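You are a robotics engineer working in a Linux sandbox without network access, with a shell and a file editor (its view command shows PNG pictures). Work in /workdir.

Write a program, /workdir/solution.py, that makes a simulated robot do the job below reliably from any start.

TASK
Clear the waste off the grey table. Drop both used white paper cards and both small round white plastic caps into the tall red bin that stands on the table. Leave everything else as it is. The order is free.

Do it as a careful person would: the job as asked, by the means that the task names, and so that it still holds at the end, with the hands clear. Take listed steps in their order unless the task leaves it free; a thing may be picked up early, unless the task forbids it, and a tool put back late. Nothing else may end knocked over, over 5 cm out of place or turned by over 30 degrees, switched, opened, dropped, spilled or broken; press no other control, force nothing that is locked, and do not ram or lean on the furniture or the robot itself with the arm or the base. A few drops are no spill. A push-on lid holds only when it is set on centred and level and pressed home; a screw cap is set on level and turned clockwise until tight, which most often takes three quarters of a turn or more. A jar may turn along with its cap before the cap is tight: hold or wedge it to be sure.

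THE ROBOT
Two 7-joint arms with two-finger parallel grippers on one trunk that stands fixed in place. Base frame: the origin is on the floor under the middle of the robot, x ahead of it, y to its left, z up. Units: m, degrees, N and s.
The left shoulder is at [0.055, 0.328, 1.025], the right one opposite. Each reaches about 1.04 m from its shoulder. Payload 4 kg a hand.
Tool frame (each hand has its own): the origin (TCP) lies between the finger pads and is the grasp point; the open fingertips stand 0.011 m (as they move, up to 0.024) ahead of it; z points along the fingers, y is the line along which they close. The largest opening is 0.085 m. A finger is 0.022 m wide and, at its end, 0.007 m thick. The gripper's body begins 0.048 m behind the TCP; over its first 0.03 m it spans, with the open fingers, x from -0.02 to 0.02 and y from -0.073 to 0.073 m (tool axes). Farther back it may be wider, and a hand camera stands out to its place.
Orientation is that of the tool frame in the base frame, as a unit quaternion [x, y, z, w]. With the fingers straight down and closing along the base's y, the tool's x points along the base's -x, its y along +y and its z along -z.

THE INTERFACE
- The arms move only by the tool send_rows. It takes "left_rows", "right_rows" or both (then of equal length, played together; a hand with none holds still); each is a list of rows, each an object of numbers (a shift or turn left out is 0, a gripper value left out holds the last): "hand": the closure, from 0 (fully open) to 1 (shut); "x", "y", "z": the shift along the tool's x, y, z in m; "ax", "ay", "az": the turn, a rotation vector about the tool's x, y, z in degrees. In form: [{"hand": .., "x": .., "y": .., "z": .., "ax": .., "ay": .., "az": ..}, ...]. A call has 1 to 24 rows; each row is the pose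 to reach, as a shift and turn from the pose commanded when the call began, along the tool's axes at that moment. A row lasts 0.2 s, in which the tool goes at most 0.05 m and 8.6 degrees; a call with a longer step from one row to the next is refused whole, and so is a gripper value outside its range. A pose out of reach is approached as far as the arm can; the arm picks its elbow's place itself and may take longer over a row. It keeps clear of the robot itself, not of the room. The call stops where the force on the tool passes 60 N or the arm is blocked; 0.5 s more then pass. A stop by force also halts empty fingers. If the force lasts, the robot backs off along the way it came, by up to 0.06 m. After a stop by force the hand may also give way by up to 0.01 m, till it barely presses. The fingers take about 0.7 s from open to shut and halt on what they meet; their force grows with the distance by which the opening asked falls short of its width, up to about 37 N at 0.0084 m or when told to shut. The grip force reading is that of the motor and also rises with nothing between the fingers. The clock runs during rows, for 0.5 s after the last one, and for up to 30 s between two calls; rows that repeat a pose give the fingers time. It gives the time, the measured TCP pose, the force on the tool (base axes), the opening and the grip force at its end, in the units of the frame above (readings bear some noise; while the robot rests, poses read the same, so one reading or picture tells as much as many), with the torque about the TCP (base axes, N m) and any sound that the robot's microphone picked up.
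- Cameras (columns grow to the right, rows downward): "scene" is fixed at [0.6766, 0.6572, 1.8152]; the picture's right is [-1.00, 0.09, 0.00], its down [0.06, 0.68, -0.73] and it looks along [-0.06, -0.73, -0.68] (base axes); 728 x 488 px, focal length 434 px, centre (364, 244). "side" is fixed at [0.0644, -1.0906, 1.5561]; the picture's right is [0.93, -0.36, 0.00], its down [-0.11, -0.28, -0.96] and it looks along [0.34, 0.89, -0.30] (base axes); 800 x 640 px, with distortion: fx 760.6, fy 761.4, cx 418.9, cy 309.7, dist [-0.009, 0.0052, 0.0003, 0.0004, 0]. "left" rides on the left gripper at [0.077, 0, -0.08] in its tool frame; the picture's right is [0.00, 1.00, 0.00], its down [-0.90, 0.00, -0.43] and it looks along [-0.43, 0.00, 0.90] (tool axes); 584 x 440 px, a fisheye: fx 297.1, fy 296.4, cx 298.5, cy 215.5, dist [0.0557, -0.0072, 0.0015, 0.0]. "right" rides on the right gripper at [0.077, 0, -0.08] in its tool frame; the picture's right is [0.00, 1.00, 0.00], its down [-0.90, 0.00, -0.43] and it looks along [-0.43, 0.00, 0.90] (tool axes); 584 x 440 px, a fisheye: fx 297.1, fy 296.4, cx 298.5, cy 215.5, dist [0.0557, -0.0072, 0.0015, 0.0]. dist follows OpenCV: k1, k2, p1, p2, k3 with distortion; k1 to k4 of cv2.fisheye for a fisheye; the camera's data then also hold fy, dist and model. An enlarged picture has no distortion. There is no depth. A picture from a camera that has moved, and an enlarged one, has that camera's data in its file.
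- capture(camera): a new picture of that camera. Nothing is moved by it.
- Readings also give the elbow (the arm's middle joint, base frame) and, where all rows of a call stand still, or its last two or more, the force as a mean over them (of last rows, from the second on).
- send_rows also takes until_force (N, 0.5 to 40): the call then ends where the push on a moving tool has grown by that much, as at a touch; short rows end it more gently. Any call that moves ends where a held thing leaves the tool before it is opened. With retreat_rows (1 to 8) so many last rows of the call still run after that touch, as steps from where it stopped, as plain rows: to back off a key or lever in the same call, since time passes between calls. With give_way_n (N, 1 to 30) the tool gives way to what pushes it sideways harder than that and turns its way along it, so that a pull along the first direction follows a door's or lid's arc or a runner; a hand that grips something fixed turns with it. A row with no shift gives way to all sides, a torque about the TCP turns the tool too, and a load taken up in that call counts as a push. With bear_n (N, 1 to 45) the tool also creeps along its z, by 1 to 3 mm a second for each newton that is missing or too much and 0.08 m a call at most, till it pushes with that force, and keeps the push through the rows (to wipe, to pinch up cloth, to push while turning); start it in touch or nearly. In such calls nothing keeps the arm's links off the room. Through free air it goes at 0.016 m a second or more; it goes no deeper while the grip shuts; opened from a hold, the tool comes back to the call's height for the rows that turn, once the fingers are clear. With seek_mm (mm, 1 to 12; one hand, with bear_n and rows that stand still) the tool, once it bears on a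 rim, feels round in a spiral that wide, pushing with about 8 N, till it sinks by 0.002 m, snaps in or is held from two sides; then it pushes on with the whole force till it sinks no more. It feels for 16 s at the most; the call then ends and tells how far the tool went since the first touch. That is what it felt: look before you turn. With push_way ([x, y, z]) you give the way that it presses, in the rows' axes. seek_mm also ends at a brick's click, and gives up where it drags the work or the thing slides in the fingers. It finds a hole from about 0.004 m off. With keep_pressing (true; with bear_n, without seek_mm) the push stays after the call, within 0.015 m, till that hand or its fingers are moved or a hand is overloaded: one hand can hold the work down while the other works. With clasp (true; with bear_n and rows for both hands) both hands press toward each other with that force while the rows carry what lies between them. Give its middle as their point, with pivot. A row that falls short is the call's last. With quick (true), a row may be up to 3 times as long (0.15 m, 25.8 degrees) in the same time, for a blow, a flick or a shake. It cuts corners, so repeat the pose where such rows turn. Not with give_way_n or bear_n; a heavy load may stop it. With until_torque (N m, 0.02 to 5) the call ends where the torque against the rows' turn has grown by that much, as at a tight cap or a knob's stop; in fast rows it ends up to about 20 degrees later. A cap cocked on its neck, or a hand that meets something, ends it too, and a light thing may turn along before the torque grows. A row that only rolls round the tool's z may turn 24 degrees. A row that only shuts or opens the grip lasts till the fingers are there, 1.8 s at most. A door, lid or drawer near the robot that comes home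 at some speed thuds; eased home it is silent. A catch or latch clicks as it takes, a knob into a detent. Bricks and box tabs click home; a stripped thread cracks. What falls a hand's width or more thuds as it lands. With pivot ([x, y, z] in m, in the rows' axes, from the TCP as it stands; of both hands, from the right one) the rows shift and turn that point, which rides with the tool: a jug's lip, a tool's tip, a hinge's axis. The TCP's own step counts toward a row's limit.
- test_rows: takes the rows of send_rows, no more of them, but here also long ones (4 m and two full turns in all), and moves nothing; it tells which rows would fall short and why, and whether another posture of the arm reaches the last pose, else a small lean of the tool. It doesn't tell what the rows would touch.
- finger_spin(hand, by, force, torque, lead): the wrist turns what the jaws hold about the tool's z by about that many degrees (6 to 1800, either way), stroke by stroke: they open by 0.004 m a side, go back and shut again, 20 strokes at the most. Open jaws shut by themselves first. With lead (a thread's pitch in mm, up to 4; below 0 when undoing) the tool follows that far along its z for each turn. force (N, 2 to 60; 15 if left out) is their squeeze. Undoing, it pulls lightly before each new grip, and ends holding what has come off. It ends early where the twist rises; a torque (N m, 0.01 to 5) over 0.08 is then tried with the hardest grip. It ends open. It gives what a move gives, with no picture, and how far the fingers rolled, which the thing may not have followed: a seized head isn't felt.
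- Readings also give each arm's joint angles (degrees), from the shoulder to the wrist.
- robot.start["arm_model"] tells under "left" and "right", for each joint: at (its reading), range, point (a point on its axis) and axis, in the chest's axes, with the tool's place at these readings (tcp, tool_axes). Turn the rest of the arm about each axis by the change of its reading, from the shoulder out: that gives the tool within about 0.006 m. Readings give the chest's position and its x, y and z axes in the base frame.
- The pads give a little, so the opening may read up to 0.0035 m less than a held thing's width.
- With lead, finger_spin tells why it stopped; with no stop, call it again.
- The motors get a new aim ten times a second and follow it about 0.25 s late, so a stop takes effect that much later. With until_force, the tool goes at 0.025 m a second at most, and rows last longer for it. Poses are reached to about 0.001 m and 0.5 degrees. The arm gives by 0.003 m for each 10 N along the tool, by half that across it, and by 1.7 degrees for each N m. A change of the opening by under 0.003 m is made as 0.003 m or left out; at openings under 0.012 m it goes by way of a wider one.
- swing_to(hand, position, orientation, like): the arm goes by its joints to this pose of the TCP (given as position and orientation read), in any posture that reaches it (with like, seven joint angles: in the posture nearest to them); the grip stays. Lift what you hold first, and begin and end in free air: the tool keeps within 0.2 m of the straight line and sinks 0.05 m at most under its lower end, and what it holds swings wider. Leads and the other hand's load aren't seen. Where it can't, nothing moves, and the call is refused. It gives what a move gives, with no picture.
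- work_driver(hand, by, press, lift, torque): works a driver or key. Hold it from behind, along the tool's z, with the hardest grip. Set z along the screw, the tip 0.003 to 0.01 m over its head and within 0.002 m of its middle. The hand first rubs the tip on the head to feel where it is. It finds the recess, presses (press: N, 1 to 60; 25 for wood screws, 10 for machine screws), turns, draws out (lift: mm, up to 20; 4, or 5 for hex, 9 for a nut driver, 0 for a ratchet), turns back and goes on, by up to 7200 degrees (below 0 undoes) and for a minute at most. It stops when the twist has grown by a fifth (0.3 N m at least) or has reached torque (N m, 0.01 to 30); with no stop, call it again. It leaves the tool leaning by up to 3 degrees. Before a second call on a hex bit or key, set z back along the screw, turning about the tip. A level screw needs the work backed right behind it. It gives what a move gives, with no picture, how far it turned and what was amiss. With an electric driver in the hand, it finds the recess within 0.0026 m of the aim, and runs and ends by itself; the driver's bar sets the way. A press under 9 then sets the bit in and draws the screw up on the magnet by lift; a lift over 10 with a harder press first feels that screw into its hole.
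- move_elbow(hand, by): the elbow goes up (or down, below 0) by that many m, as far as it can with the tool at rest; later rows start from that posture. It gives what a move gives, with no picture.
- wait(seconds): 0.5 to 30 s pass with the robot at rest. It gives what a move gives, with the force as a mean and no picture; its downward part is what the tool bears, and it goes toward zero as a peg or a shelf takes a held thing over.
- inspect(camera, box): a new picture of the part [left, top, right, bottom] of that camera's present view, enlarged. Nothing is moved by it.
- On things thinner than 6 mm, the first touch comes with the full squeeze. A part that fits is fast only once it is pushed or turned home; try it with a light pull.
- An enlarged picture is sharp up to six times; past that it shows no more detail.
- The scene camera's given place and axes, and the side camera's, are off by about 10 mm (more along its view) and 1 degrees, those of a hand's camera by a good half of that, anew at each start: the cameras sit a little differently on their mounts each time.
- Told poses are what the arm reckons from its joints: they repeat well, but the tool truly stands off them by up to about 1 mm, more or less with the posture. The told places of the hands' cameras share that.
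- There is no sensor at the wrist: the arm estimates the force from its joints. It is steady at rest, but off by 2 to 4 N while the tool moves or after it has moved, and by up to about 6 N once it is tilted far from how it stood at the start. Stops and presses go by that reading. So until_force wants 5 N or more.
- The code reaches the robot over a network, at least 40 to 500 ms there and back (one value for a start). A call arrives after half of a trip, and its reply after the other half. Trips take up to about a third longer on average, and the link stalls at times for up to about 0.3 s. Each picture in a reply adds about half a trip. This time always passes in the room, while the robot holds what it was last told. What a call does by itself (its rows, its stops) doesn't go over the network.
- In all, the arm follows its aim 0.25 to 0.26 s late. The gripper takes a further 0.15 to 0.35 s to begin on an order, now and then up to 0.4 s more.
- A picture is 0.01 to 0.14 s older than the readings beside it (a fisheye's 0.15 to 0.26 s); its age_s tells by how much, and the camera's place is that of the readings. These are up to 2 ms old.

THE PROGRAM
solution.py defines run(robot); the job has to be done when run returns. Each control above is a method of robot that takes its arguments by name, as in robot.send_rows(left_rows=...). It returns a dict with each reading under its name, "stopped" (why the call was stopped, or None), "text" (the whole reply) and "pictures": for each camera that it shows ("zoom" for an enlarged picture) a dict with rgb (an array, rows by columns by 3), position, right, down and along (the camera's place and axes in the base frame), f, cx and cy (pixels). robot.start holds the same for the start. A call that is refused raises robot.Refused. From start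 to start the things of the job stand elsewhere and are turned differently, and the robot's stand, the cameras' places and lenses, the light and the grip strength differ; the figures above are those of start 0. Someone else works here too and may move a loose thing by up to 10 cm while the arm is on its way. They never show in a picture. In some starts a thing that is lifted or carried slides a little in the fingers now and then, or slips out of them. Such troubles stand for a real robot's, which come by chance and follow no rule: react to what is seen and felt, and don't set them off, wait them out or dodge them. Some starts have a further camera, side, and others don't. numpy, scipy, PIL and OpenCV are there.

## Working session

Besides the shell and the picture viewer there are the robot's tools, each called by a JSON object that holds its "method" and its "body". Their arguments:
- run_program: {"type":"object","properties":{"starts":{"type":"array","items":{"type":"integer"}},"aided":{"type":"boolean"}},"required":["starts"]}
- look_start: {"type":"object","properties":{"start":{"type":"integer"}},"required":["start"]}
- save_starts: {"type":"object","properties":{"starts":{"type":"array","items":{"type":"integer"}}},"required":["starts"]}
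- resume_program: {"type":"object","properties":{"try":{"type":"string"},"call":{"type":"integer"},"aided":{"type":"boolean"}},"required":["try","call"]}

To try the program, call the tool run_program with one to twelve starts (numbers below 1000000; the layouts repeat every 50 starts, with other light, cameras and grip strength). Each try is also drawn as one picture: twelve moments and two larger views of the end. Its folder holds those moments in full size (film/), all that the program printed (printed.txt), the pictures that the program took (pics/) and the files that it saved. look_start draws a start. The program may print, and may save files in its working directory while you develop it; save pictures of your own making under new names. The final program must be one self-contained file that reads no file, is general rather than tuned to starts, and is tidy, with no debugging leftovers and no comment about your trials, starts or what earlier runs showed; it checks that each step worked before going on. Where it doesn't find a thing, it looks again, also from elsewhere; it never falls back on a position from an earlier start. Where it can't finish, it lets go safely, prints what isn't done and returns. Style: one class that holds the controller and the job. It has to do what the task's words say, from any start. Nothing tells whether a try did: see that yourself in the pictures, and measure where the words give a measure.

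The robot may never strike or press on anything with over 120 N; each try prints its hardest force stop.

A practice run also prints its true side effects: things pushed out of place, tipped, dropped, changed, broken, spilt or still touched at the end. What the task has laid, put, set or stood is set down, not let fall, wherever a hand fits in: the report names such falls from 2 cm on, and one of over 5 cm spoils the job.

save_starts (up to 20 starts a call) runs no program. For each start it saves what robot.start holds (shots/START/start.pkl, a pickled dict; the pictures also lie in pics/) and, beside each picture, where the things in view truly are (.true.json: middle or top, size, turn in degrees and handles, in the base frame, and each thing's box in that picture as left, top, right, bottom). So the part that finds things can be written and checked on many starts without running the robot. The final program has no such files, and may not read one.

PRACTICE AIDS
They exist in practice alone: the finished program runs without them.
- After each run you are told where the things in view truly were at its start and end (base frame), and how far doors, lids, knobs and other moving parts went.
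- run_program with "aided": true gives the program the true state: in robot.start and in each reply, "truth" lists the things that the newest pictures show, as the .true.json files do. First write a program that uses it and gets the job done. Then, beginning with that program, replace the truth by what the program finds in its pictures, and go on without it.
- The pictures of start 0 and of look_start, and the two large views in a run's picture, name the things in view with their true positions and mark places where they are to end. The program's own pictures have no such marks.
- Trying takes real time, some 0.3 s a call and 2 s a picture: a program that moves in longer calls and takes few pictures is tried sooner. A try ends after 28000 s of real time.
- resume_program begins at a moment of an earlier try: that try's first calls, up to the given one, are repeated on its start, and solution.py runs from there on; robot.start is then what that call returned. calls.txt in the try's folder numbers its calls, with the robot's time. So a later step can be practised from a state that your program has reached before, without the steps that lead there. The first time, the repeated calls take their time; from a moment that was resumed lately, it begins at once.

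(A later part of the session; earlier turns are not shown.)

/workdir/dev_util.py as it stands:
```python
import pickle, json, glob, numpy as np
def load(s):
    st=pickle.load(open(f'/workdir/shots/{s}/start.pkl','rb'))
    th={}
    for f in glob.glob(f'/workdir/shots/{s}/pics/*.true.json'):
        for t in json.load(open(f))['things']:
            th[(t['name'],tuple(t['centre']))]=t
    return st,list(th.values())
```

```bash
cd /workdir; mkdir -p viz; cat > dev_montage.py <<'E'
import sys, cv2, numpy as np
from dev_util import *
def montage(ims, cols, w, h):
    ims=[cv2.resize(i,(w,h),interpolation=cv2.INTER_AREA) for i in ims]
    while len(ims)%cols: ims.append(np.zeros((h,w,3),np.uint8))
    return np.vstack([np.hstack(ims[i:i+cols]) for i in range(0,len(ims),cols)])
if __name__=='__main__':
  for cam in ['scene','right','left']:
    for a in (0,15):
        ims=[]
        for s in range(a,a+15):
            st,th=load(s)
            im=np.ascontiguousarray(st['pictures'][cam]['rgb'][:,:,::-1])
            cv2.putText(im,str(s),(10,40),0,1.2,(0,255,255),2)
            ims.append(im)
        cv2.imwrite(f'viz/m_{cam}_{a}.png',montage(ims,4,500,360))
E
python3 dev_montage.py
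```

```text
(no output)
```

View /workdir/viz/m_scene_0.png

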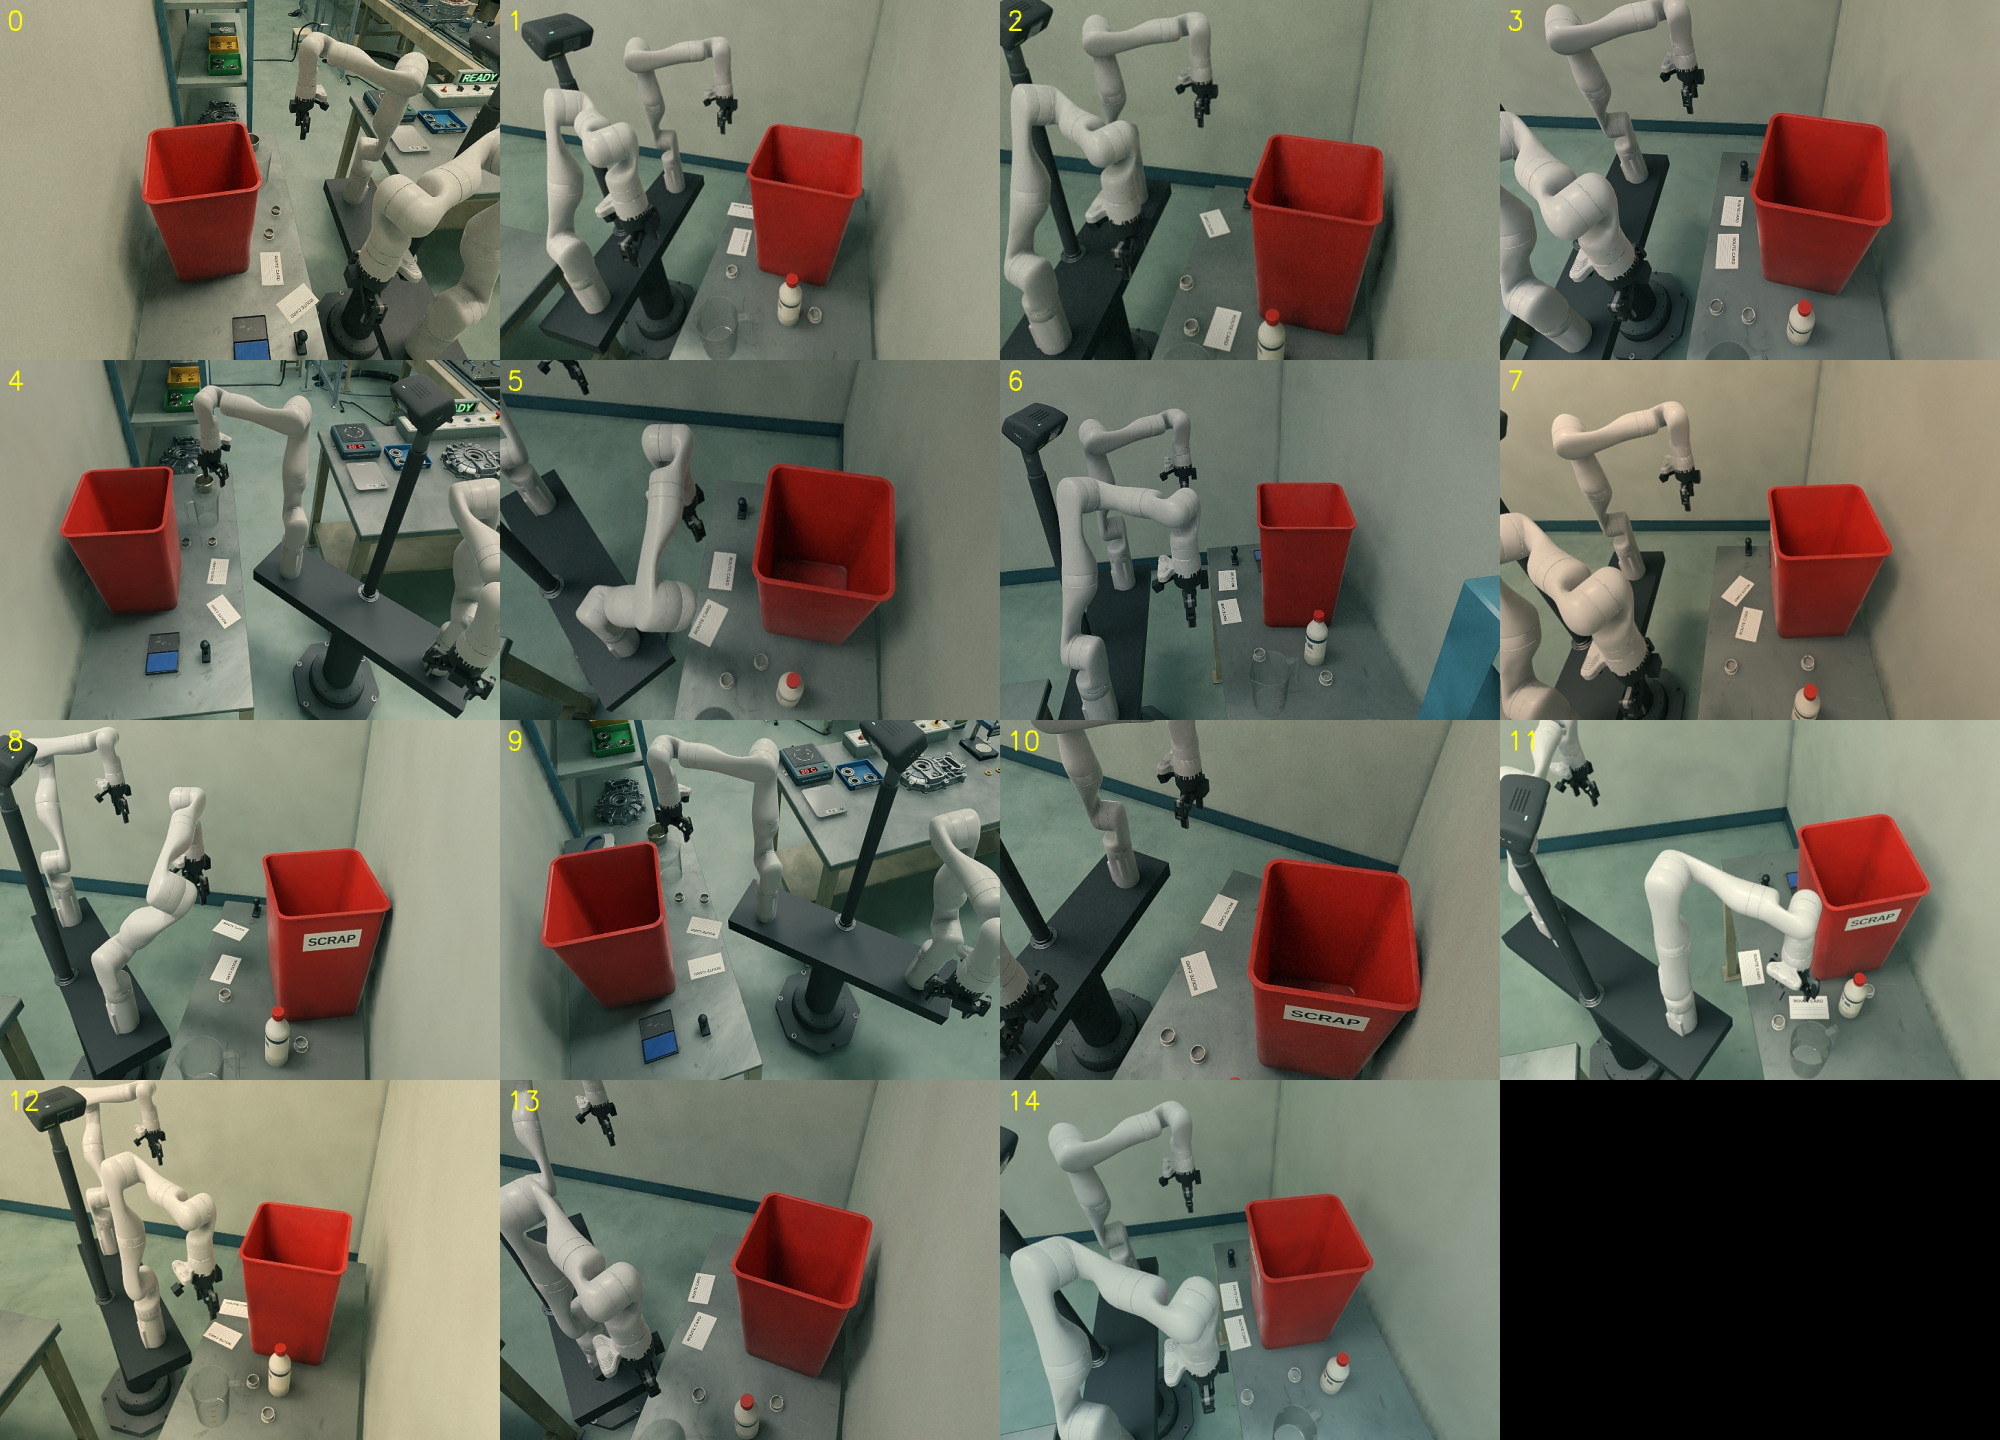

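View /workdir/viz/m_right_0.png

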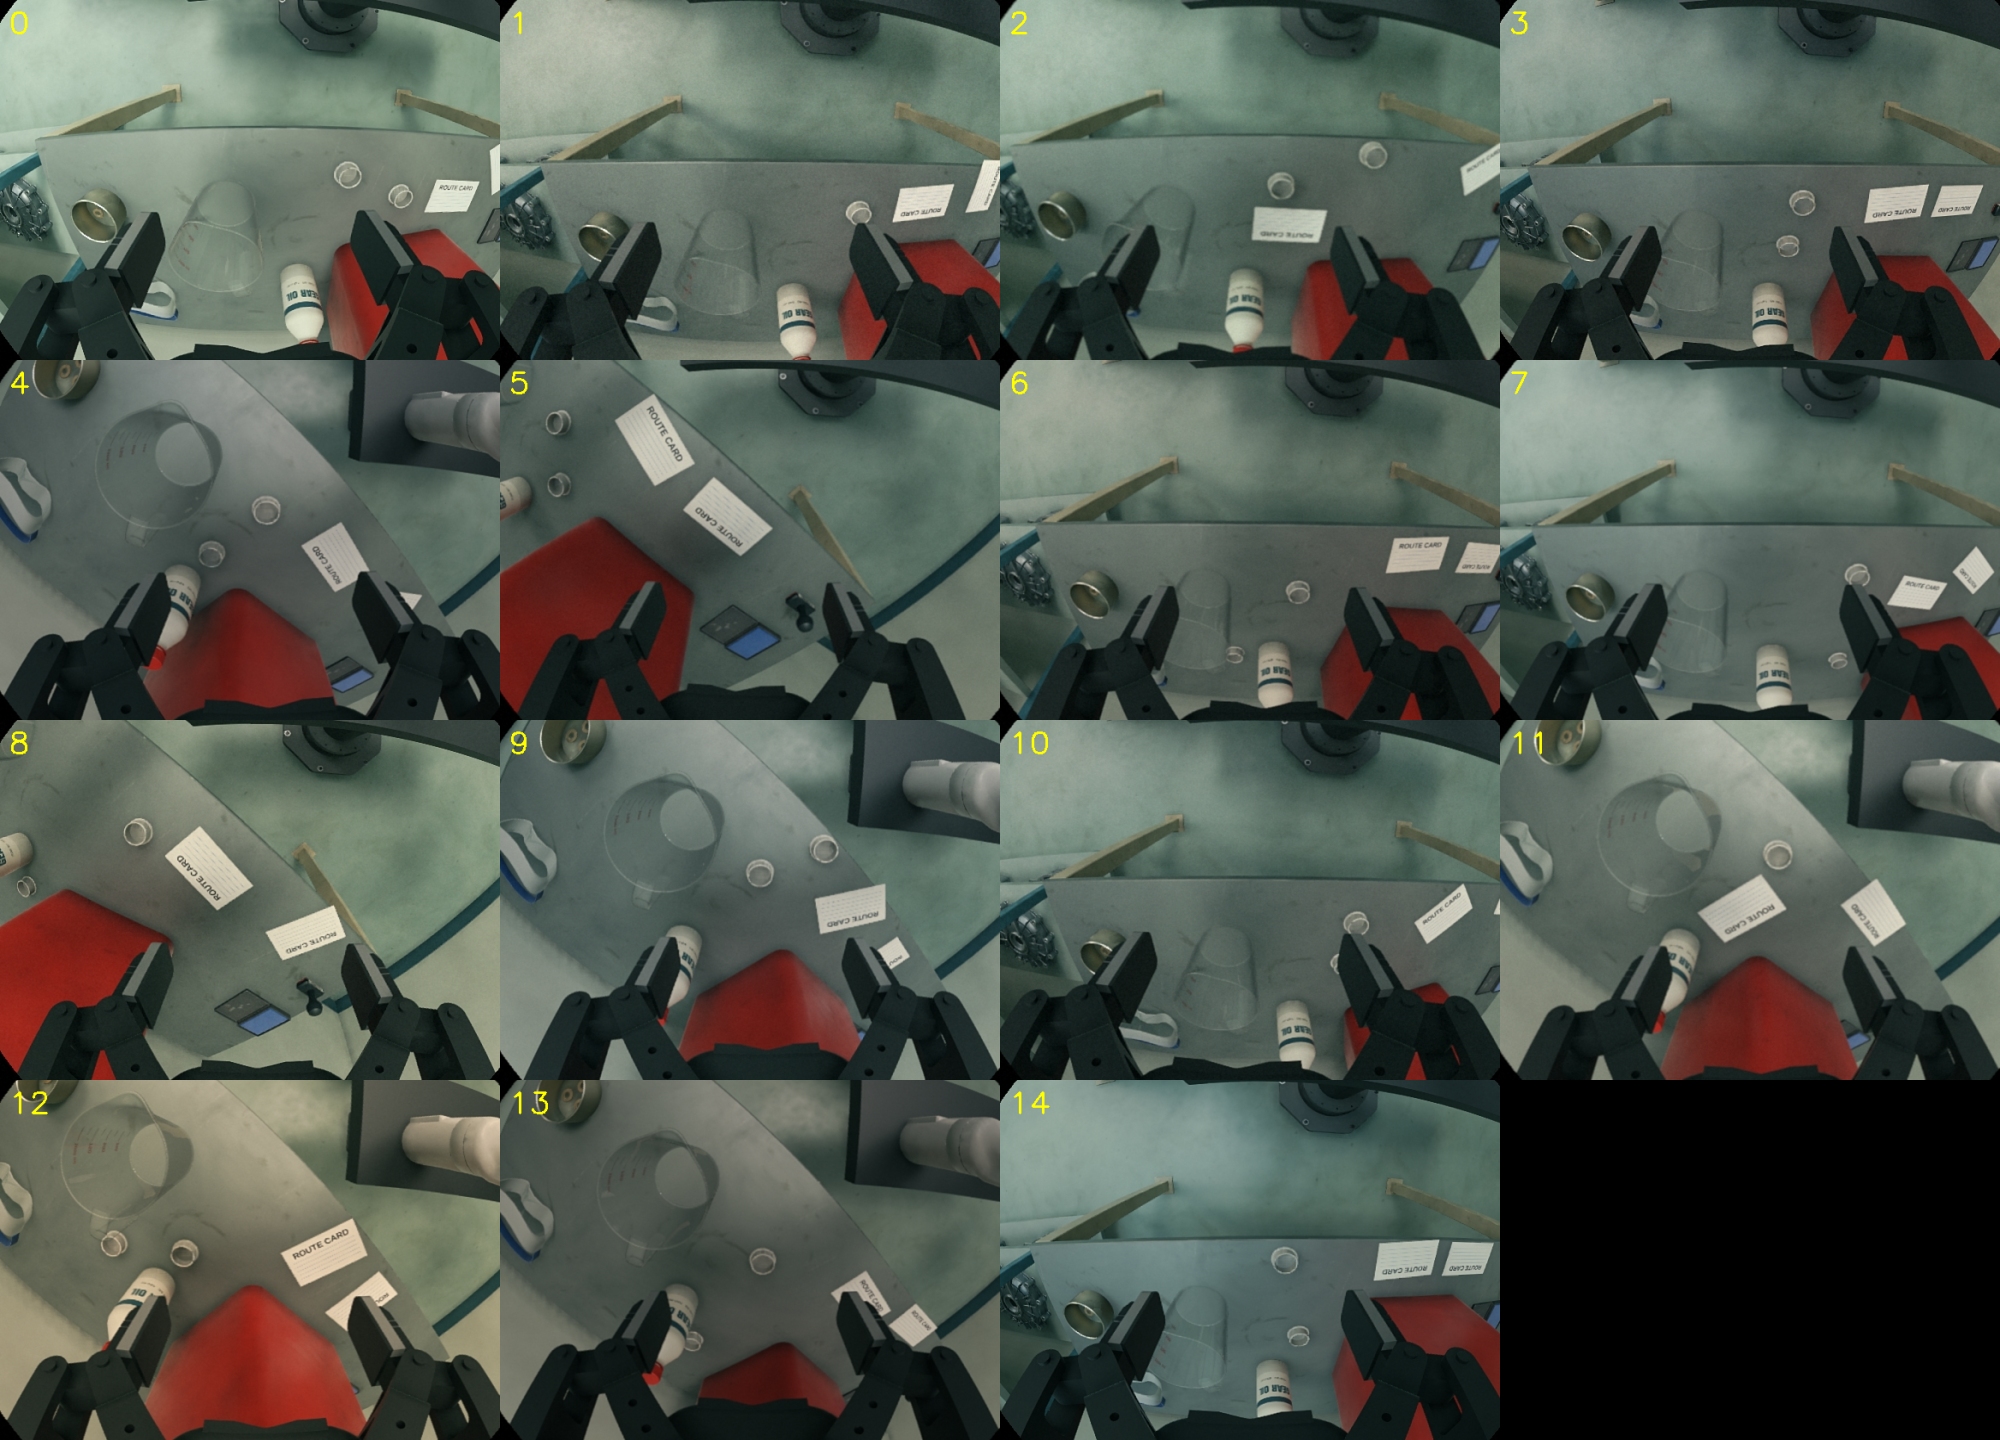

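```bash
cd /workdir; python3 -c "
from dev_montage import *
ims=[]
for s in [1,2,4,5,9,19]:
    st,th=load(s)
    im=np.ascontiguousarray(st['pictures']['side']['rgb'][:,:,::-1]); print(s, im.shape, st['pictures']['side']['position'])
    cv2.putText(im,str(s),(10,40),0,1.2,(0,255,255),2)
    ims.append(im)
cv2.imwrite('viz/a.png',montage(ims,3,660,520))
"
```

```text
1 (640, 800, 3) [-0.4206 -1.2509  1.763 ]
2 (640, 800, 3) [ 0.0277 -0.6808  1.5696]
4 (640, 800, 3) [ 0.0225 -1.2725  1.5842]
5 (640, 800, 3) [0.8002 0.6956 1.4165]
9 (640, 800, 3) [1.249  0.3642 1.3979]
19 (640, 800, 3) [-0.4713 -1.7389  1.9554]
```

View /workdir/viz/a.png

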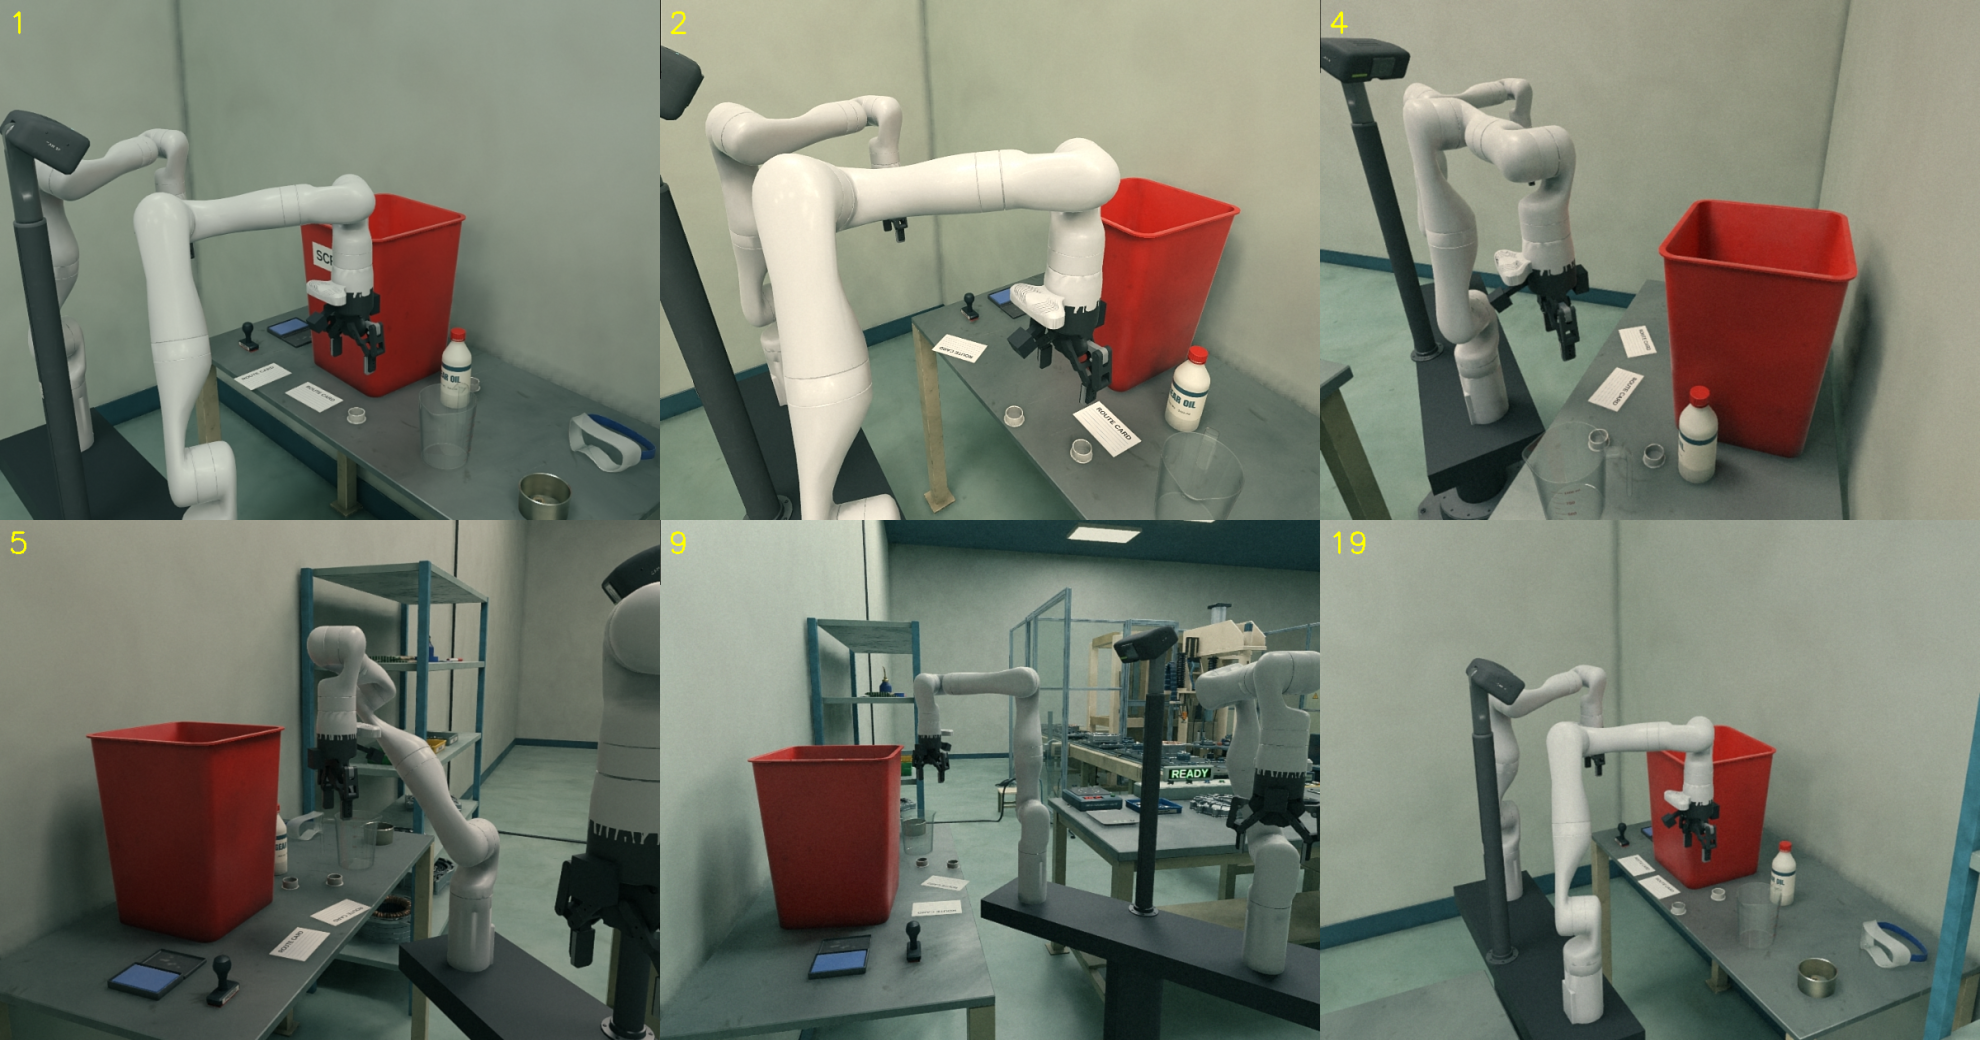

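```bash
cd /workdir; cat > dev_k0.py <<'E'
from dev_util import *
from scipy.spatial.transform import Rotation as Rot
np.set_printoptions(precision=4,suppress=True,linewidth=150)
for s in [0,4,7]:
  st,_=load(s)
  for h in ['left','right']:
    m=st['arm_model'][h]
    P=np.array(m['point']);A=np.array(m['axis']);q=np.radians(m['at']);tcp=np.array(m['tcp']);T=np.array(m['tool_axes']).T
    for i in range(7):
        R=Rot.from_rotvec(-q[i]*A[i]/np.linalg.norm(A[i])).as_matrix()
        P[i+1:]=(P[i+1:]-P[i])@R.T+P[i];A[i+1:]=A[i+1:]@R.T;tcp=R@(tcp-P[i])+P[i];T=R@T
    print(s,h,m['at']);print(np.hstack([P,A]));print(tcp,T.T.ravel())
E
python3 dev_k0.py; python3 -c "
from dev_util import *
for s in range(30):
    st,_=load(s); p=st['pictures']['right']; print(s, st['right_joint angles'], st['right_orientation'], p['rgb'].shape, p['f'], p['dist'], st['pictures']['scene']['rgb'].shape, st['pictures']['scene'].get('model'),st['pictures']['scene']['f'])
" | head -14
```

```text
0 left [-106.65, -14.48, -83.43, 89.8, -14.63, 91.96, -157.04]
[[ 0.06    0.33   -0.1284  0.      0.     -1.    ]
 [ 0.06    0.3353 -0.      0.      1.      0.    ]
 [ 0.06    0.3418  0.2104 -0.0001 -0.0001  1.    ]
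 [ 0.0599  0.3354  0.4208  0.      1.      0.0001]
 [ 0.0599  0.329   0.6292 -0.     -0.0001  1.    ]
 [ 0.0599  0.3288  0.7352  0.      1.      0.0001]
 [ 0.0599  0.3286  0.9027 -0.0002 -0.0001  1.    ]]
[0.0598 0.3285 1.0447] [-1.     -0.0001 -0.0002  0.0001 -1.     -0.0001 -0.0002 -0.0001  1.    ]
0 right [-109.7, -22.1, -76.32, 89.87, -21.41, 95.21, -147.63]
[[ 0.06   -0.33   -0.1284  0.      0.      1.    ]
 [ 0.06   -0.3354  0.     -0.      1.      0.    ]
 [ 0.06   -0.3418  0.2104 -0.0001 -0.     -1.    ]
 [ 0.06   -0.3354  0.4208 -0.0001  1.     -0.0001]
 [ 0.0599 -0.329   0.6292 -0.0001 -0.     -1.    ]
 [ 0.06   -0.3289  0.7352 -0.0001  1.     -0.    ]
 [ 0.06   -0.3287  0.9026 -0.0002  0.     -1.    ]]
[ 0.06   -0.3286  1.0447] [-1.     -0.      0.0002  0.0001 -1.     -0.      0.0002 -0.      1.    ]
4 left [-107.92, -18.27, -79.77, 89.84, -18.0, 93.36, -152.39]
[[ 0.06    0.33   -0.1284  0.      0.     -1.    ]
 [ 0.06    0.3354  0.     -0.0001  1.      0.    ]
 [ 0.06    0.3418  0.2104 -0.     -0.      1.    ]
 [ 0.06    0.3354  0.4208 -0.0001  1.     -0.    ]
 [ 0.0599  0.329   0.6292 -0.0001  0.0001  1.    ]
 [ 0.0599  0.3289  0.7352 -0.0002  1.     -0.0001]
 [ 0.0599  0.3287  0.9027 -0.0001  0.0001  1.    ]]
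[0.0598 0.3287 1.0447] [-1.     -0.0002 -0.0001  0.0002 -1.      0.0001 -0.0001  0.0001  1.    ]
4 right [-42.16, 4.24, 31.98, 87.38, -2.25, 89.06, -105.97]
[[ 0.06   -0.33   -0.1284  0.      0.      1.    ]
 [ 0.06   -0.3354 -0.      0.0001  1.      0.    ]
 [ 0.0599 -0.3417  0.2104  0.0001  0.     -1.    ]
 [ 0.0599 -0.3353  0.4208  0.0001  1.      0.    ]
 [ 0.0599 -0.3289  0.6292  0.0001 -0.0001 -1.    ]
 [ 0.0599 -0.3288  0.7351  0.      1.     -0.    ]
 [ 0.0598 -0.3286  0.9026  0.0001  0.     -1.    ]]
[ 0.0598 -0.3286  1.0446] [-1.      0.0001 -0.0001 -0.0001 -1.     -0.     -0.0001 -0.      1.    ]
7 left [-106.61, -14.63, -83.38, 89.8, -14.55, 91.9, -157.07]
[[ 0.06    0.33   -0.1284  0.      0.     -1.    ]
 [ 0.06    0.3353  0.     -0.      1.      0.    ]
 [ 0.06    0.3418  0.2104  0.     -0.      1.    ]
 [ 0.06    0.3354  0.4208  0.      1.      0.    ]
 [ 0.06    0.3291  0.6292 -0.     -0.0001  1.    ]
 [ 0.06    0.3288  0.7351 -0.0001  1.0001  0.    ]
 [ 0.06    0.3287  0.9026 -0.     -0.0001  1.    ]]
[0.0599 0.3287 1.0446] [-1.      0.     -0.     -0.     -1.     -0.0001 -0.     -0.0001  1.    ]
7 right [-109.72, -22.03, -76.31, 89.85, -21.47, 95.13, -147.56]
[[ 0.06   -0.33   -0.1284  0.      0.      1.    ]
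 [ 0.06   -0.3354  0.     -0.      1.      0.    ]
 [ 0.06   -0.3417  0.2104 -0.      0.     -1.    ]
 [ 0.06   -0.3354  0.4207 -0.      1.      0.0001]
 [ 0.06   -0.329   0.6292 -0.0002  0.0001 -1.    ]
 [ 0.0599 -0.3289  0.7351 -0.      1.      0.0001]
 [ 0.06   -0.3286  0.9026 -0.0002  0.     -1.    ]]
[ 0.06   -0.3286  1.0446] [-1.     -0.      0.0002  0.     -1.     -0.      0.0002 -0.      1.    ]
0 [-109.7, -22.1, -76.3, 89.9, -21.4, 95.2, -147.6] [0.0, 1.0, -0.001, -0.001] (440, 584, 3) 297.1 [ 0.0557 -0.0072  0.0015  0.    ] (488, 728, 3) None 433.7
1 [-109.6, -22.0, -76.3, 89.8, -21.4, 95.2, -147.6] [-0.001, 1.0, -0.001, 0.0] (440, 584, 3) 297.1 [ 0.0557 -0.0072  0.0015  0.    ] (488, 728, 3) None 424.5
2 [-109.7, -22.0, -76.3, 89.9, -21.5, 95.1, -147.6] [-0.001, 1.0, 0.0, 0.001] (440, 584, 3) 297.1 [ 0.0557 -0.0072  0.0015  0.    ] (488, 728, 3) None 653.4
3 [-109.7, -22.0, -76.3, 89.9, -21.5, 95.2, -147.6] [0.0, 1.0, 0.0, 0.001] (440, 584, 3) 297.1 [ 0.0557 -0.0072  0.0015  0.    ] (488, 728, 3) None 472.5
4 [-42.2, 4.2, 32.0, 87.4, -2.3, 89.1, -106.0] [0.001, 1.0, 0.0, 0.0] (440, 584, 3) 297.1 [ 0.0557 -0.0072  0.0015  0.    ] (488, 728, 3) None 523.3
5 [116.9, -42.0, 60.0, 92.7, 37.4, 107.4, 128.2] [0.0, 1.0, 0.0, 0.0] (440, 584, 3) 297.1 [ 0.0557 -0.0072  0.0015  0.    ] (488, 728, 3) None 594.8
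6 [-109.6, -22.0, -76.2, 89.9, -21.5, 95.2, -147.4] [-0.002, 1.0, 0.0, 0.001] (440, 584, 3) 297.1 [ 0.0557 -0.0072  0.0015  0.    ] (488, 728, 3) None 571.0
7 [-109.7, -22.0, -76.3, 89.9, -21.5, 95.1, -147.6] [0.0, 1.0, 0.0, 0.001] (440, 584, 3) 297.1 [ 0.0557 -0.0072  0.0015  0.    ] (488, 728, 3) None 442.4
8 [117.0, -42.0, 59.9, 92.8, 37.5, 107.3, 128.3] [-0.004, 1.0, -0.001, 0.001] (440, 584, 3) 297.1 [ 0.0557 -0.0072  0.0015  0.    ] (488, 728, 3) None 633.5
9 [-42.2, 4.2, 31.9, 87.4, -2.2, 89.1, -106.0] [0.001, 1.0, 0.0, 0.0] (440, 584, 3) 297.1 [ 0.0557 -0.0072  0.0015  0.    ] (488, 728, 3) None 546.6
10 [-109.7, -22.0, -76.3, 89.8, -21.5, 95.2, -147.6] [0.0, 1.0, 0.0, 0.001] (440, 584, 3) 297.1 [ 0.0557 -0.0072  0.0015  0.    ] (488, 728, 3) None 627.4
11 [-42.2, 4.2, 31.9, 87.3, -2.2, 89.0, -105.9] [0.0, 1.0, -0.001, 0.0] (440, 584, 3) 297.1 [ 0.0557 -0.0072  0.0015  0.    ] (488, 728, 3) None 670.4
12 [-63.4, 3.9, 8.5, 87.2, -0.6, 89.0, -108.4] [0.002, 1.0, 0.001, 0.0] (440, 584, 3) 297.1 [ 0.0557 -0.0072  0.0015  0.    ] (488, 728, 3) None 582.3
13 [-63.3, 3.8, 8.5, 87.2, -0.6, 89.0, -108.3] [0.0, 1.0, 0.0, 0.0] (440, 584, 3) 297.1 [ 0.0557 -0.0072  0.0015  0.    ] (488, 728, 3) None 536.4
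```

```bash
cd /workdir; cat > solution.py <<'E'
import pickle, numpy as np
def run(robot):
    out={}
    def zoom(cam,p,half):
        pic=robot.start['pictures'][cam]
        d=np.array(p)-pic['position']
        z=d@pic['along']; u=pic['cx']+pic['f']*(d@pic['right'])/z; v=pic['cy']+pic['f']*(d@pic['down'])/z
        r=half*pic['f']/z
        H,W=pic['rgb'].shape[:2]
        box=[int(max(0,u-r)),int(max(0,v-r)),int(min(W,u+r)),int(min(H,v+r))]
        try:
            rep=robot.inspect(camera=cam,box=box)
            print(cam,box,{k:(v if k!='rgb' else v.shape) for k,v in rep['pictures']['zoom'].items()}, list(rep))
            return rep
        except robot.Refused as e:
            print('refused',e)
    s=robot.start
    p=np.array(s['right_position'])+[0,0,0.12]
    out['a']=zoom('side',p,0.22)
    for k in range(3):
        r=robot.send_rows(right_rows=[{'az':-15*(i+1),'hand':[0,0.5,1][k]} for i in range(3)]+[{'az':-45}]*3)
        print(r['text'], list(r['pictures']) if 'pictures' in r else None)
        out['r%d'%k]=r
        out['z%d'%k]=zoom('side',p,0.22)
        out['c%d'%k]=robot.capture(camera='right')
    r=robot.inspect(camera='right',box=[200,100,400,250]); print({k:(v if k!='rgb' else v.shape) for k,v in r['pictures']['zoom'].items()}); out['hz']=r
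    r=robot.inspect(camera='right',box=[0,0,584,440]); print({k:(v if k!='rgb' else v.shape) for k,v in r['pictures']['zoom'].items()}); out['hz2']=r
    r=robot.test_rows(right_rows=[{'x':-0.2},{'x':-0.8}]); print(r)
    pickle.dump(out,open('out.pkl','wb'))
E
```

```text
(no output)
```

{"method": "run_program", "body": {"starts": [2]}}

```text
start 2: the program ran to its end; ended at 8 s after 13 calls; force stops 0; side effects: none; picture: runs/003_start2/film.png
truly, at the start (base frame, m): blanking cap middle [0.426, -0.142, 0.85], turned 138.0 degrees; scrap bin middle [0.799, -0.102, 1.05], turned 86.0 degrees; blanking cap middle [0.484, -0.289, 0.85], turned 10.0 degrees; route card middle [0.448, 0.137, 0.841], turned 121.0 degrees; route card middle [0.572, -0.271, 0.841], turned -94.0 degrees; measuring jug middle [0.55, -0.48, 0.912], turned 20.0 degrees; rubber stamp middle [0.55, 0.258, 0.879], turned -90.0 degrees; bottle cap middle [0.72, -0.35, 1.023], turned -90.0 degrees; gear oil bottle middle [0.72, -0.35, 0.934], turned -90.0 degrees; ink pad middle [0.7, 0.238, 0.848], turned -180.0 degrees
truly, at the end (base frame, m): blanking cap middle [0.426, -0.142, 0.85], turned 138.0 degrees; scrap bin middle [0.799, -0.102, 1.05], turned 86.0 degrees; blanking cap middle [0.484, -0.289, 0.85], turned 10.0 degrees; route card middle [0.448, 0.137, 0.841], turned 121.0 degrees; route card middle [0.572, -0.271, 0.841], turned -94.0 degrees; measuring jug middle [0.55, -0.48, 0.912], turned 20.0 degrees; rubber stamp middle [0.55, 0.258, 0.879], turned -90.0 degrees; bottle cap middle [0.72, -0.35, 1.023], turned -90.0 degrees; gear oil bottle middle [0.72, -0.35, 0.934], turned -90.0 degrees; ink pad middle [0.7, 0.238, 0.848],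 turned -180.0 degrees
, 'along': array([ 0.5125,  0.743 , -0.4306]), 'f': 831.9, 'cx': 272.0, 'cy': 201.4, 'age_s': 0.101, 'rgb': (640, 800, 3)} ['stopped', 'text', '1.61 times; it has an f, cx and cy of its own', 'pictures']
time: 6.8
left_position: [0.3731, 0.3355, 1.1292]
left_orientation: [0.001, 1.0, 0.0, -0.001]
left_contact_force: [-0.6, 1.1, 0.1]
left_mean force: [-0.25, 0.88, 0.01]
left_torque: [-0.11, -0.03, 0.04]
left_opening: 0.0852
left_grip_force: 0.2
left_joint angles: [-106.6, -14.6, -83.4, 89.9, -14.5, 91.8, -157.0]
left_elbow: [0.0821, 0.2191, 1.4299]
right_position: [0.374, -0.3348, 1.1295]
right_orientation: [0.924, -0.382, 0.002, -0.001]
right_contact_force: [-2.4, -0.8, -0.5]
right_mean force: [-2.37, -0.68, -0.16]
right_torque: [0.17, -0.28, -0.17]
right_opening: 0.0
right_grip_force: 22.7
right_joint angles: [-114.8, -3.4, -106.6, 89.9, -3.3, 88.8, -36.6]
right_elbow: [0.0609, -0.2961, 1.4441]
right joints allow a turn about the tool's z of: [190.0, -210.0]
chest position: [0.0, -0.0001, 1.0248]
chest axes: [[1.0, 0.0, 0.0], [0.0, 1.0, 0.0], [0.0, 0.0, 1.0]] []
side [300, 185, 696, 581] {'position': array([ 0.0277, -0.6808,  1.5696]), 'right': array([ 0.8232, -0.5678,  0.    ]), 'down': array([-0.2445, -0.3544, -0.9026]), 'along': array([ 0.5125,  0.743 , -0.4306]), 'f': 831.9, 'cx': 272.0, 'cy': 201.4, 'age_s': 0.052, 'rgb': (640, 800, 3)} ['stopped', 'text', '1.61 times; it has an f, cx and cy of its own', 'pictures']
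{'position': array([ 0.4277, -0.3887,  1.2094]), 'right': array([-0.7055, -0.7087, -0.0031]), 'down': array([-0.6414,  0.6366,  0.4282]), 'along': array([-0.3014,  0.304 , -0.9037]), 'f': 802.9, 'cx': 287.1, 'cy': 412.7, 'age_s': 0.224, 'rgb': (584, 584, 3)}
{'position': array([ 0.4277, -0.3887,  1.2093]), 'right': array([-0.7055, -0.7087, -0.0031]), 'down': array([-0.6413,  0.6366,  0.4282]), 'along': array([-0.3014,  0.304 , -0.9037]), 'f': 136.1, 'cx': 291.8, 'cy': 291.8, 'age_s': 0.224, 'rgb': (584, 584, 3)}
{'stopped': None, 'text': "right hand would fall short: row 2 (row 2: the arm would meet the robot's body; short by 0.302 m and 0.0 degrees; no clear posture reaches the last pose from here; it does with the tool turned by [11.0, 11.0, 0.0] degrees about the base axes)", 'right hand would fall short': "row 2 (row 2: the arm would meet the robot's body; short by 0.302 m and 0.0 degrees; no clear posture reaches the last pose from here; it does with the tool turned by [11.0, 11.0, 0.0] degrees about the base axes)", 'pictures': {}}
```

```bash
cd /workdir; ls runs/003_start2 runs/003_start2/pics; cat runs/003_start2/calls.txt; grep -E "right_joint|right_elbow" runs/003_start2/printed.txt; python3 -c "
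from dev_montage import *
o=pickle.load(open('runs/003_start2/out.pkl','rb'))
ims=[o[k]['pictures']['zoom']['rgb'][:,:640,::-1] for k in ['a','z0','z1','z2']]
ims=[cv2.convertScaleAbs((255*(i/255.)**0.6)) for i in ims]
ims+= [o['c2']['pictures']['right']['rgb'][:,:,::-1], o['hz']['pictures']['zoom']['rgb'][:,:,::-1]]
cv2.imwrite('viz/a.png',montage(ims,3,600,600))
"
```

```text
runs/003_start2:
calls.txt
film
film.png
out.pkl
pics
printed.txt
solution.py

runs/003_start2/pics:
000_left.json
000_left.png
000_right.json
000_right.png
000_scene.json
000_scene.png
000_side.json
000_side.png
001_zoom.json
001_zoom.png
003_zoom.json
003_zoom.png
004_right.json
004_right.png
006_zoom.json
006_zoom.png
007_right.json
007_right.png
010_zoom.json
010_zoom.png
011_right.json
011_right.png
012_zoom.json
012_zoom.png
013_zoom.json
013_zoom.png
1 0.1 s inspect
2 2.0 s send_rows
3 2.2 s inspect
4 2.4 s capture
5 4.4 s send_rows
6 4.5 s inspect
7 4.7 s capture
8 6.8 s send_rows
9 6.9 s inspect
10 7.1 s capture
11 7.3 s inspect
12 7.5 s inspect
13 7.7 s test_rows
right_joint angles: [-106.2, -10.6, -88.8, 89.8, -10.4, 90.4, -117.5]
right_elbow: [0.0719, -0.2472, 1.437]
right_joint angles: [-111.4, -5.0, -101.1, 89.7, -4.8, 89.4, -79.7]
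right_elbow: [0.064, -0.2851, 1.4431]
right_joint angles: [-114.8, -3.4, -106.6, 89.9, -3.3, 88.8, -36.6]
right_elbow: [0.0609, -0.2961, 1.4441]
```

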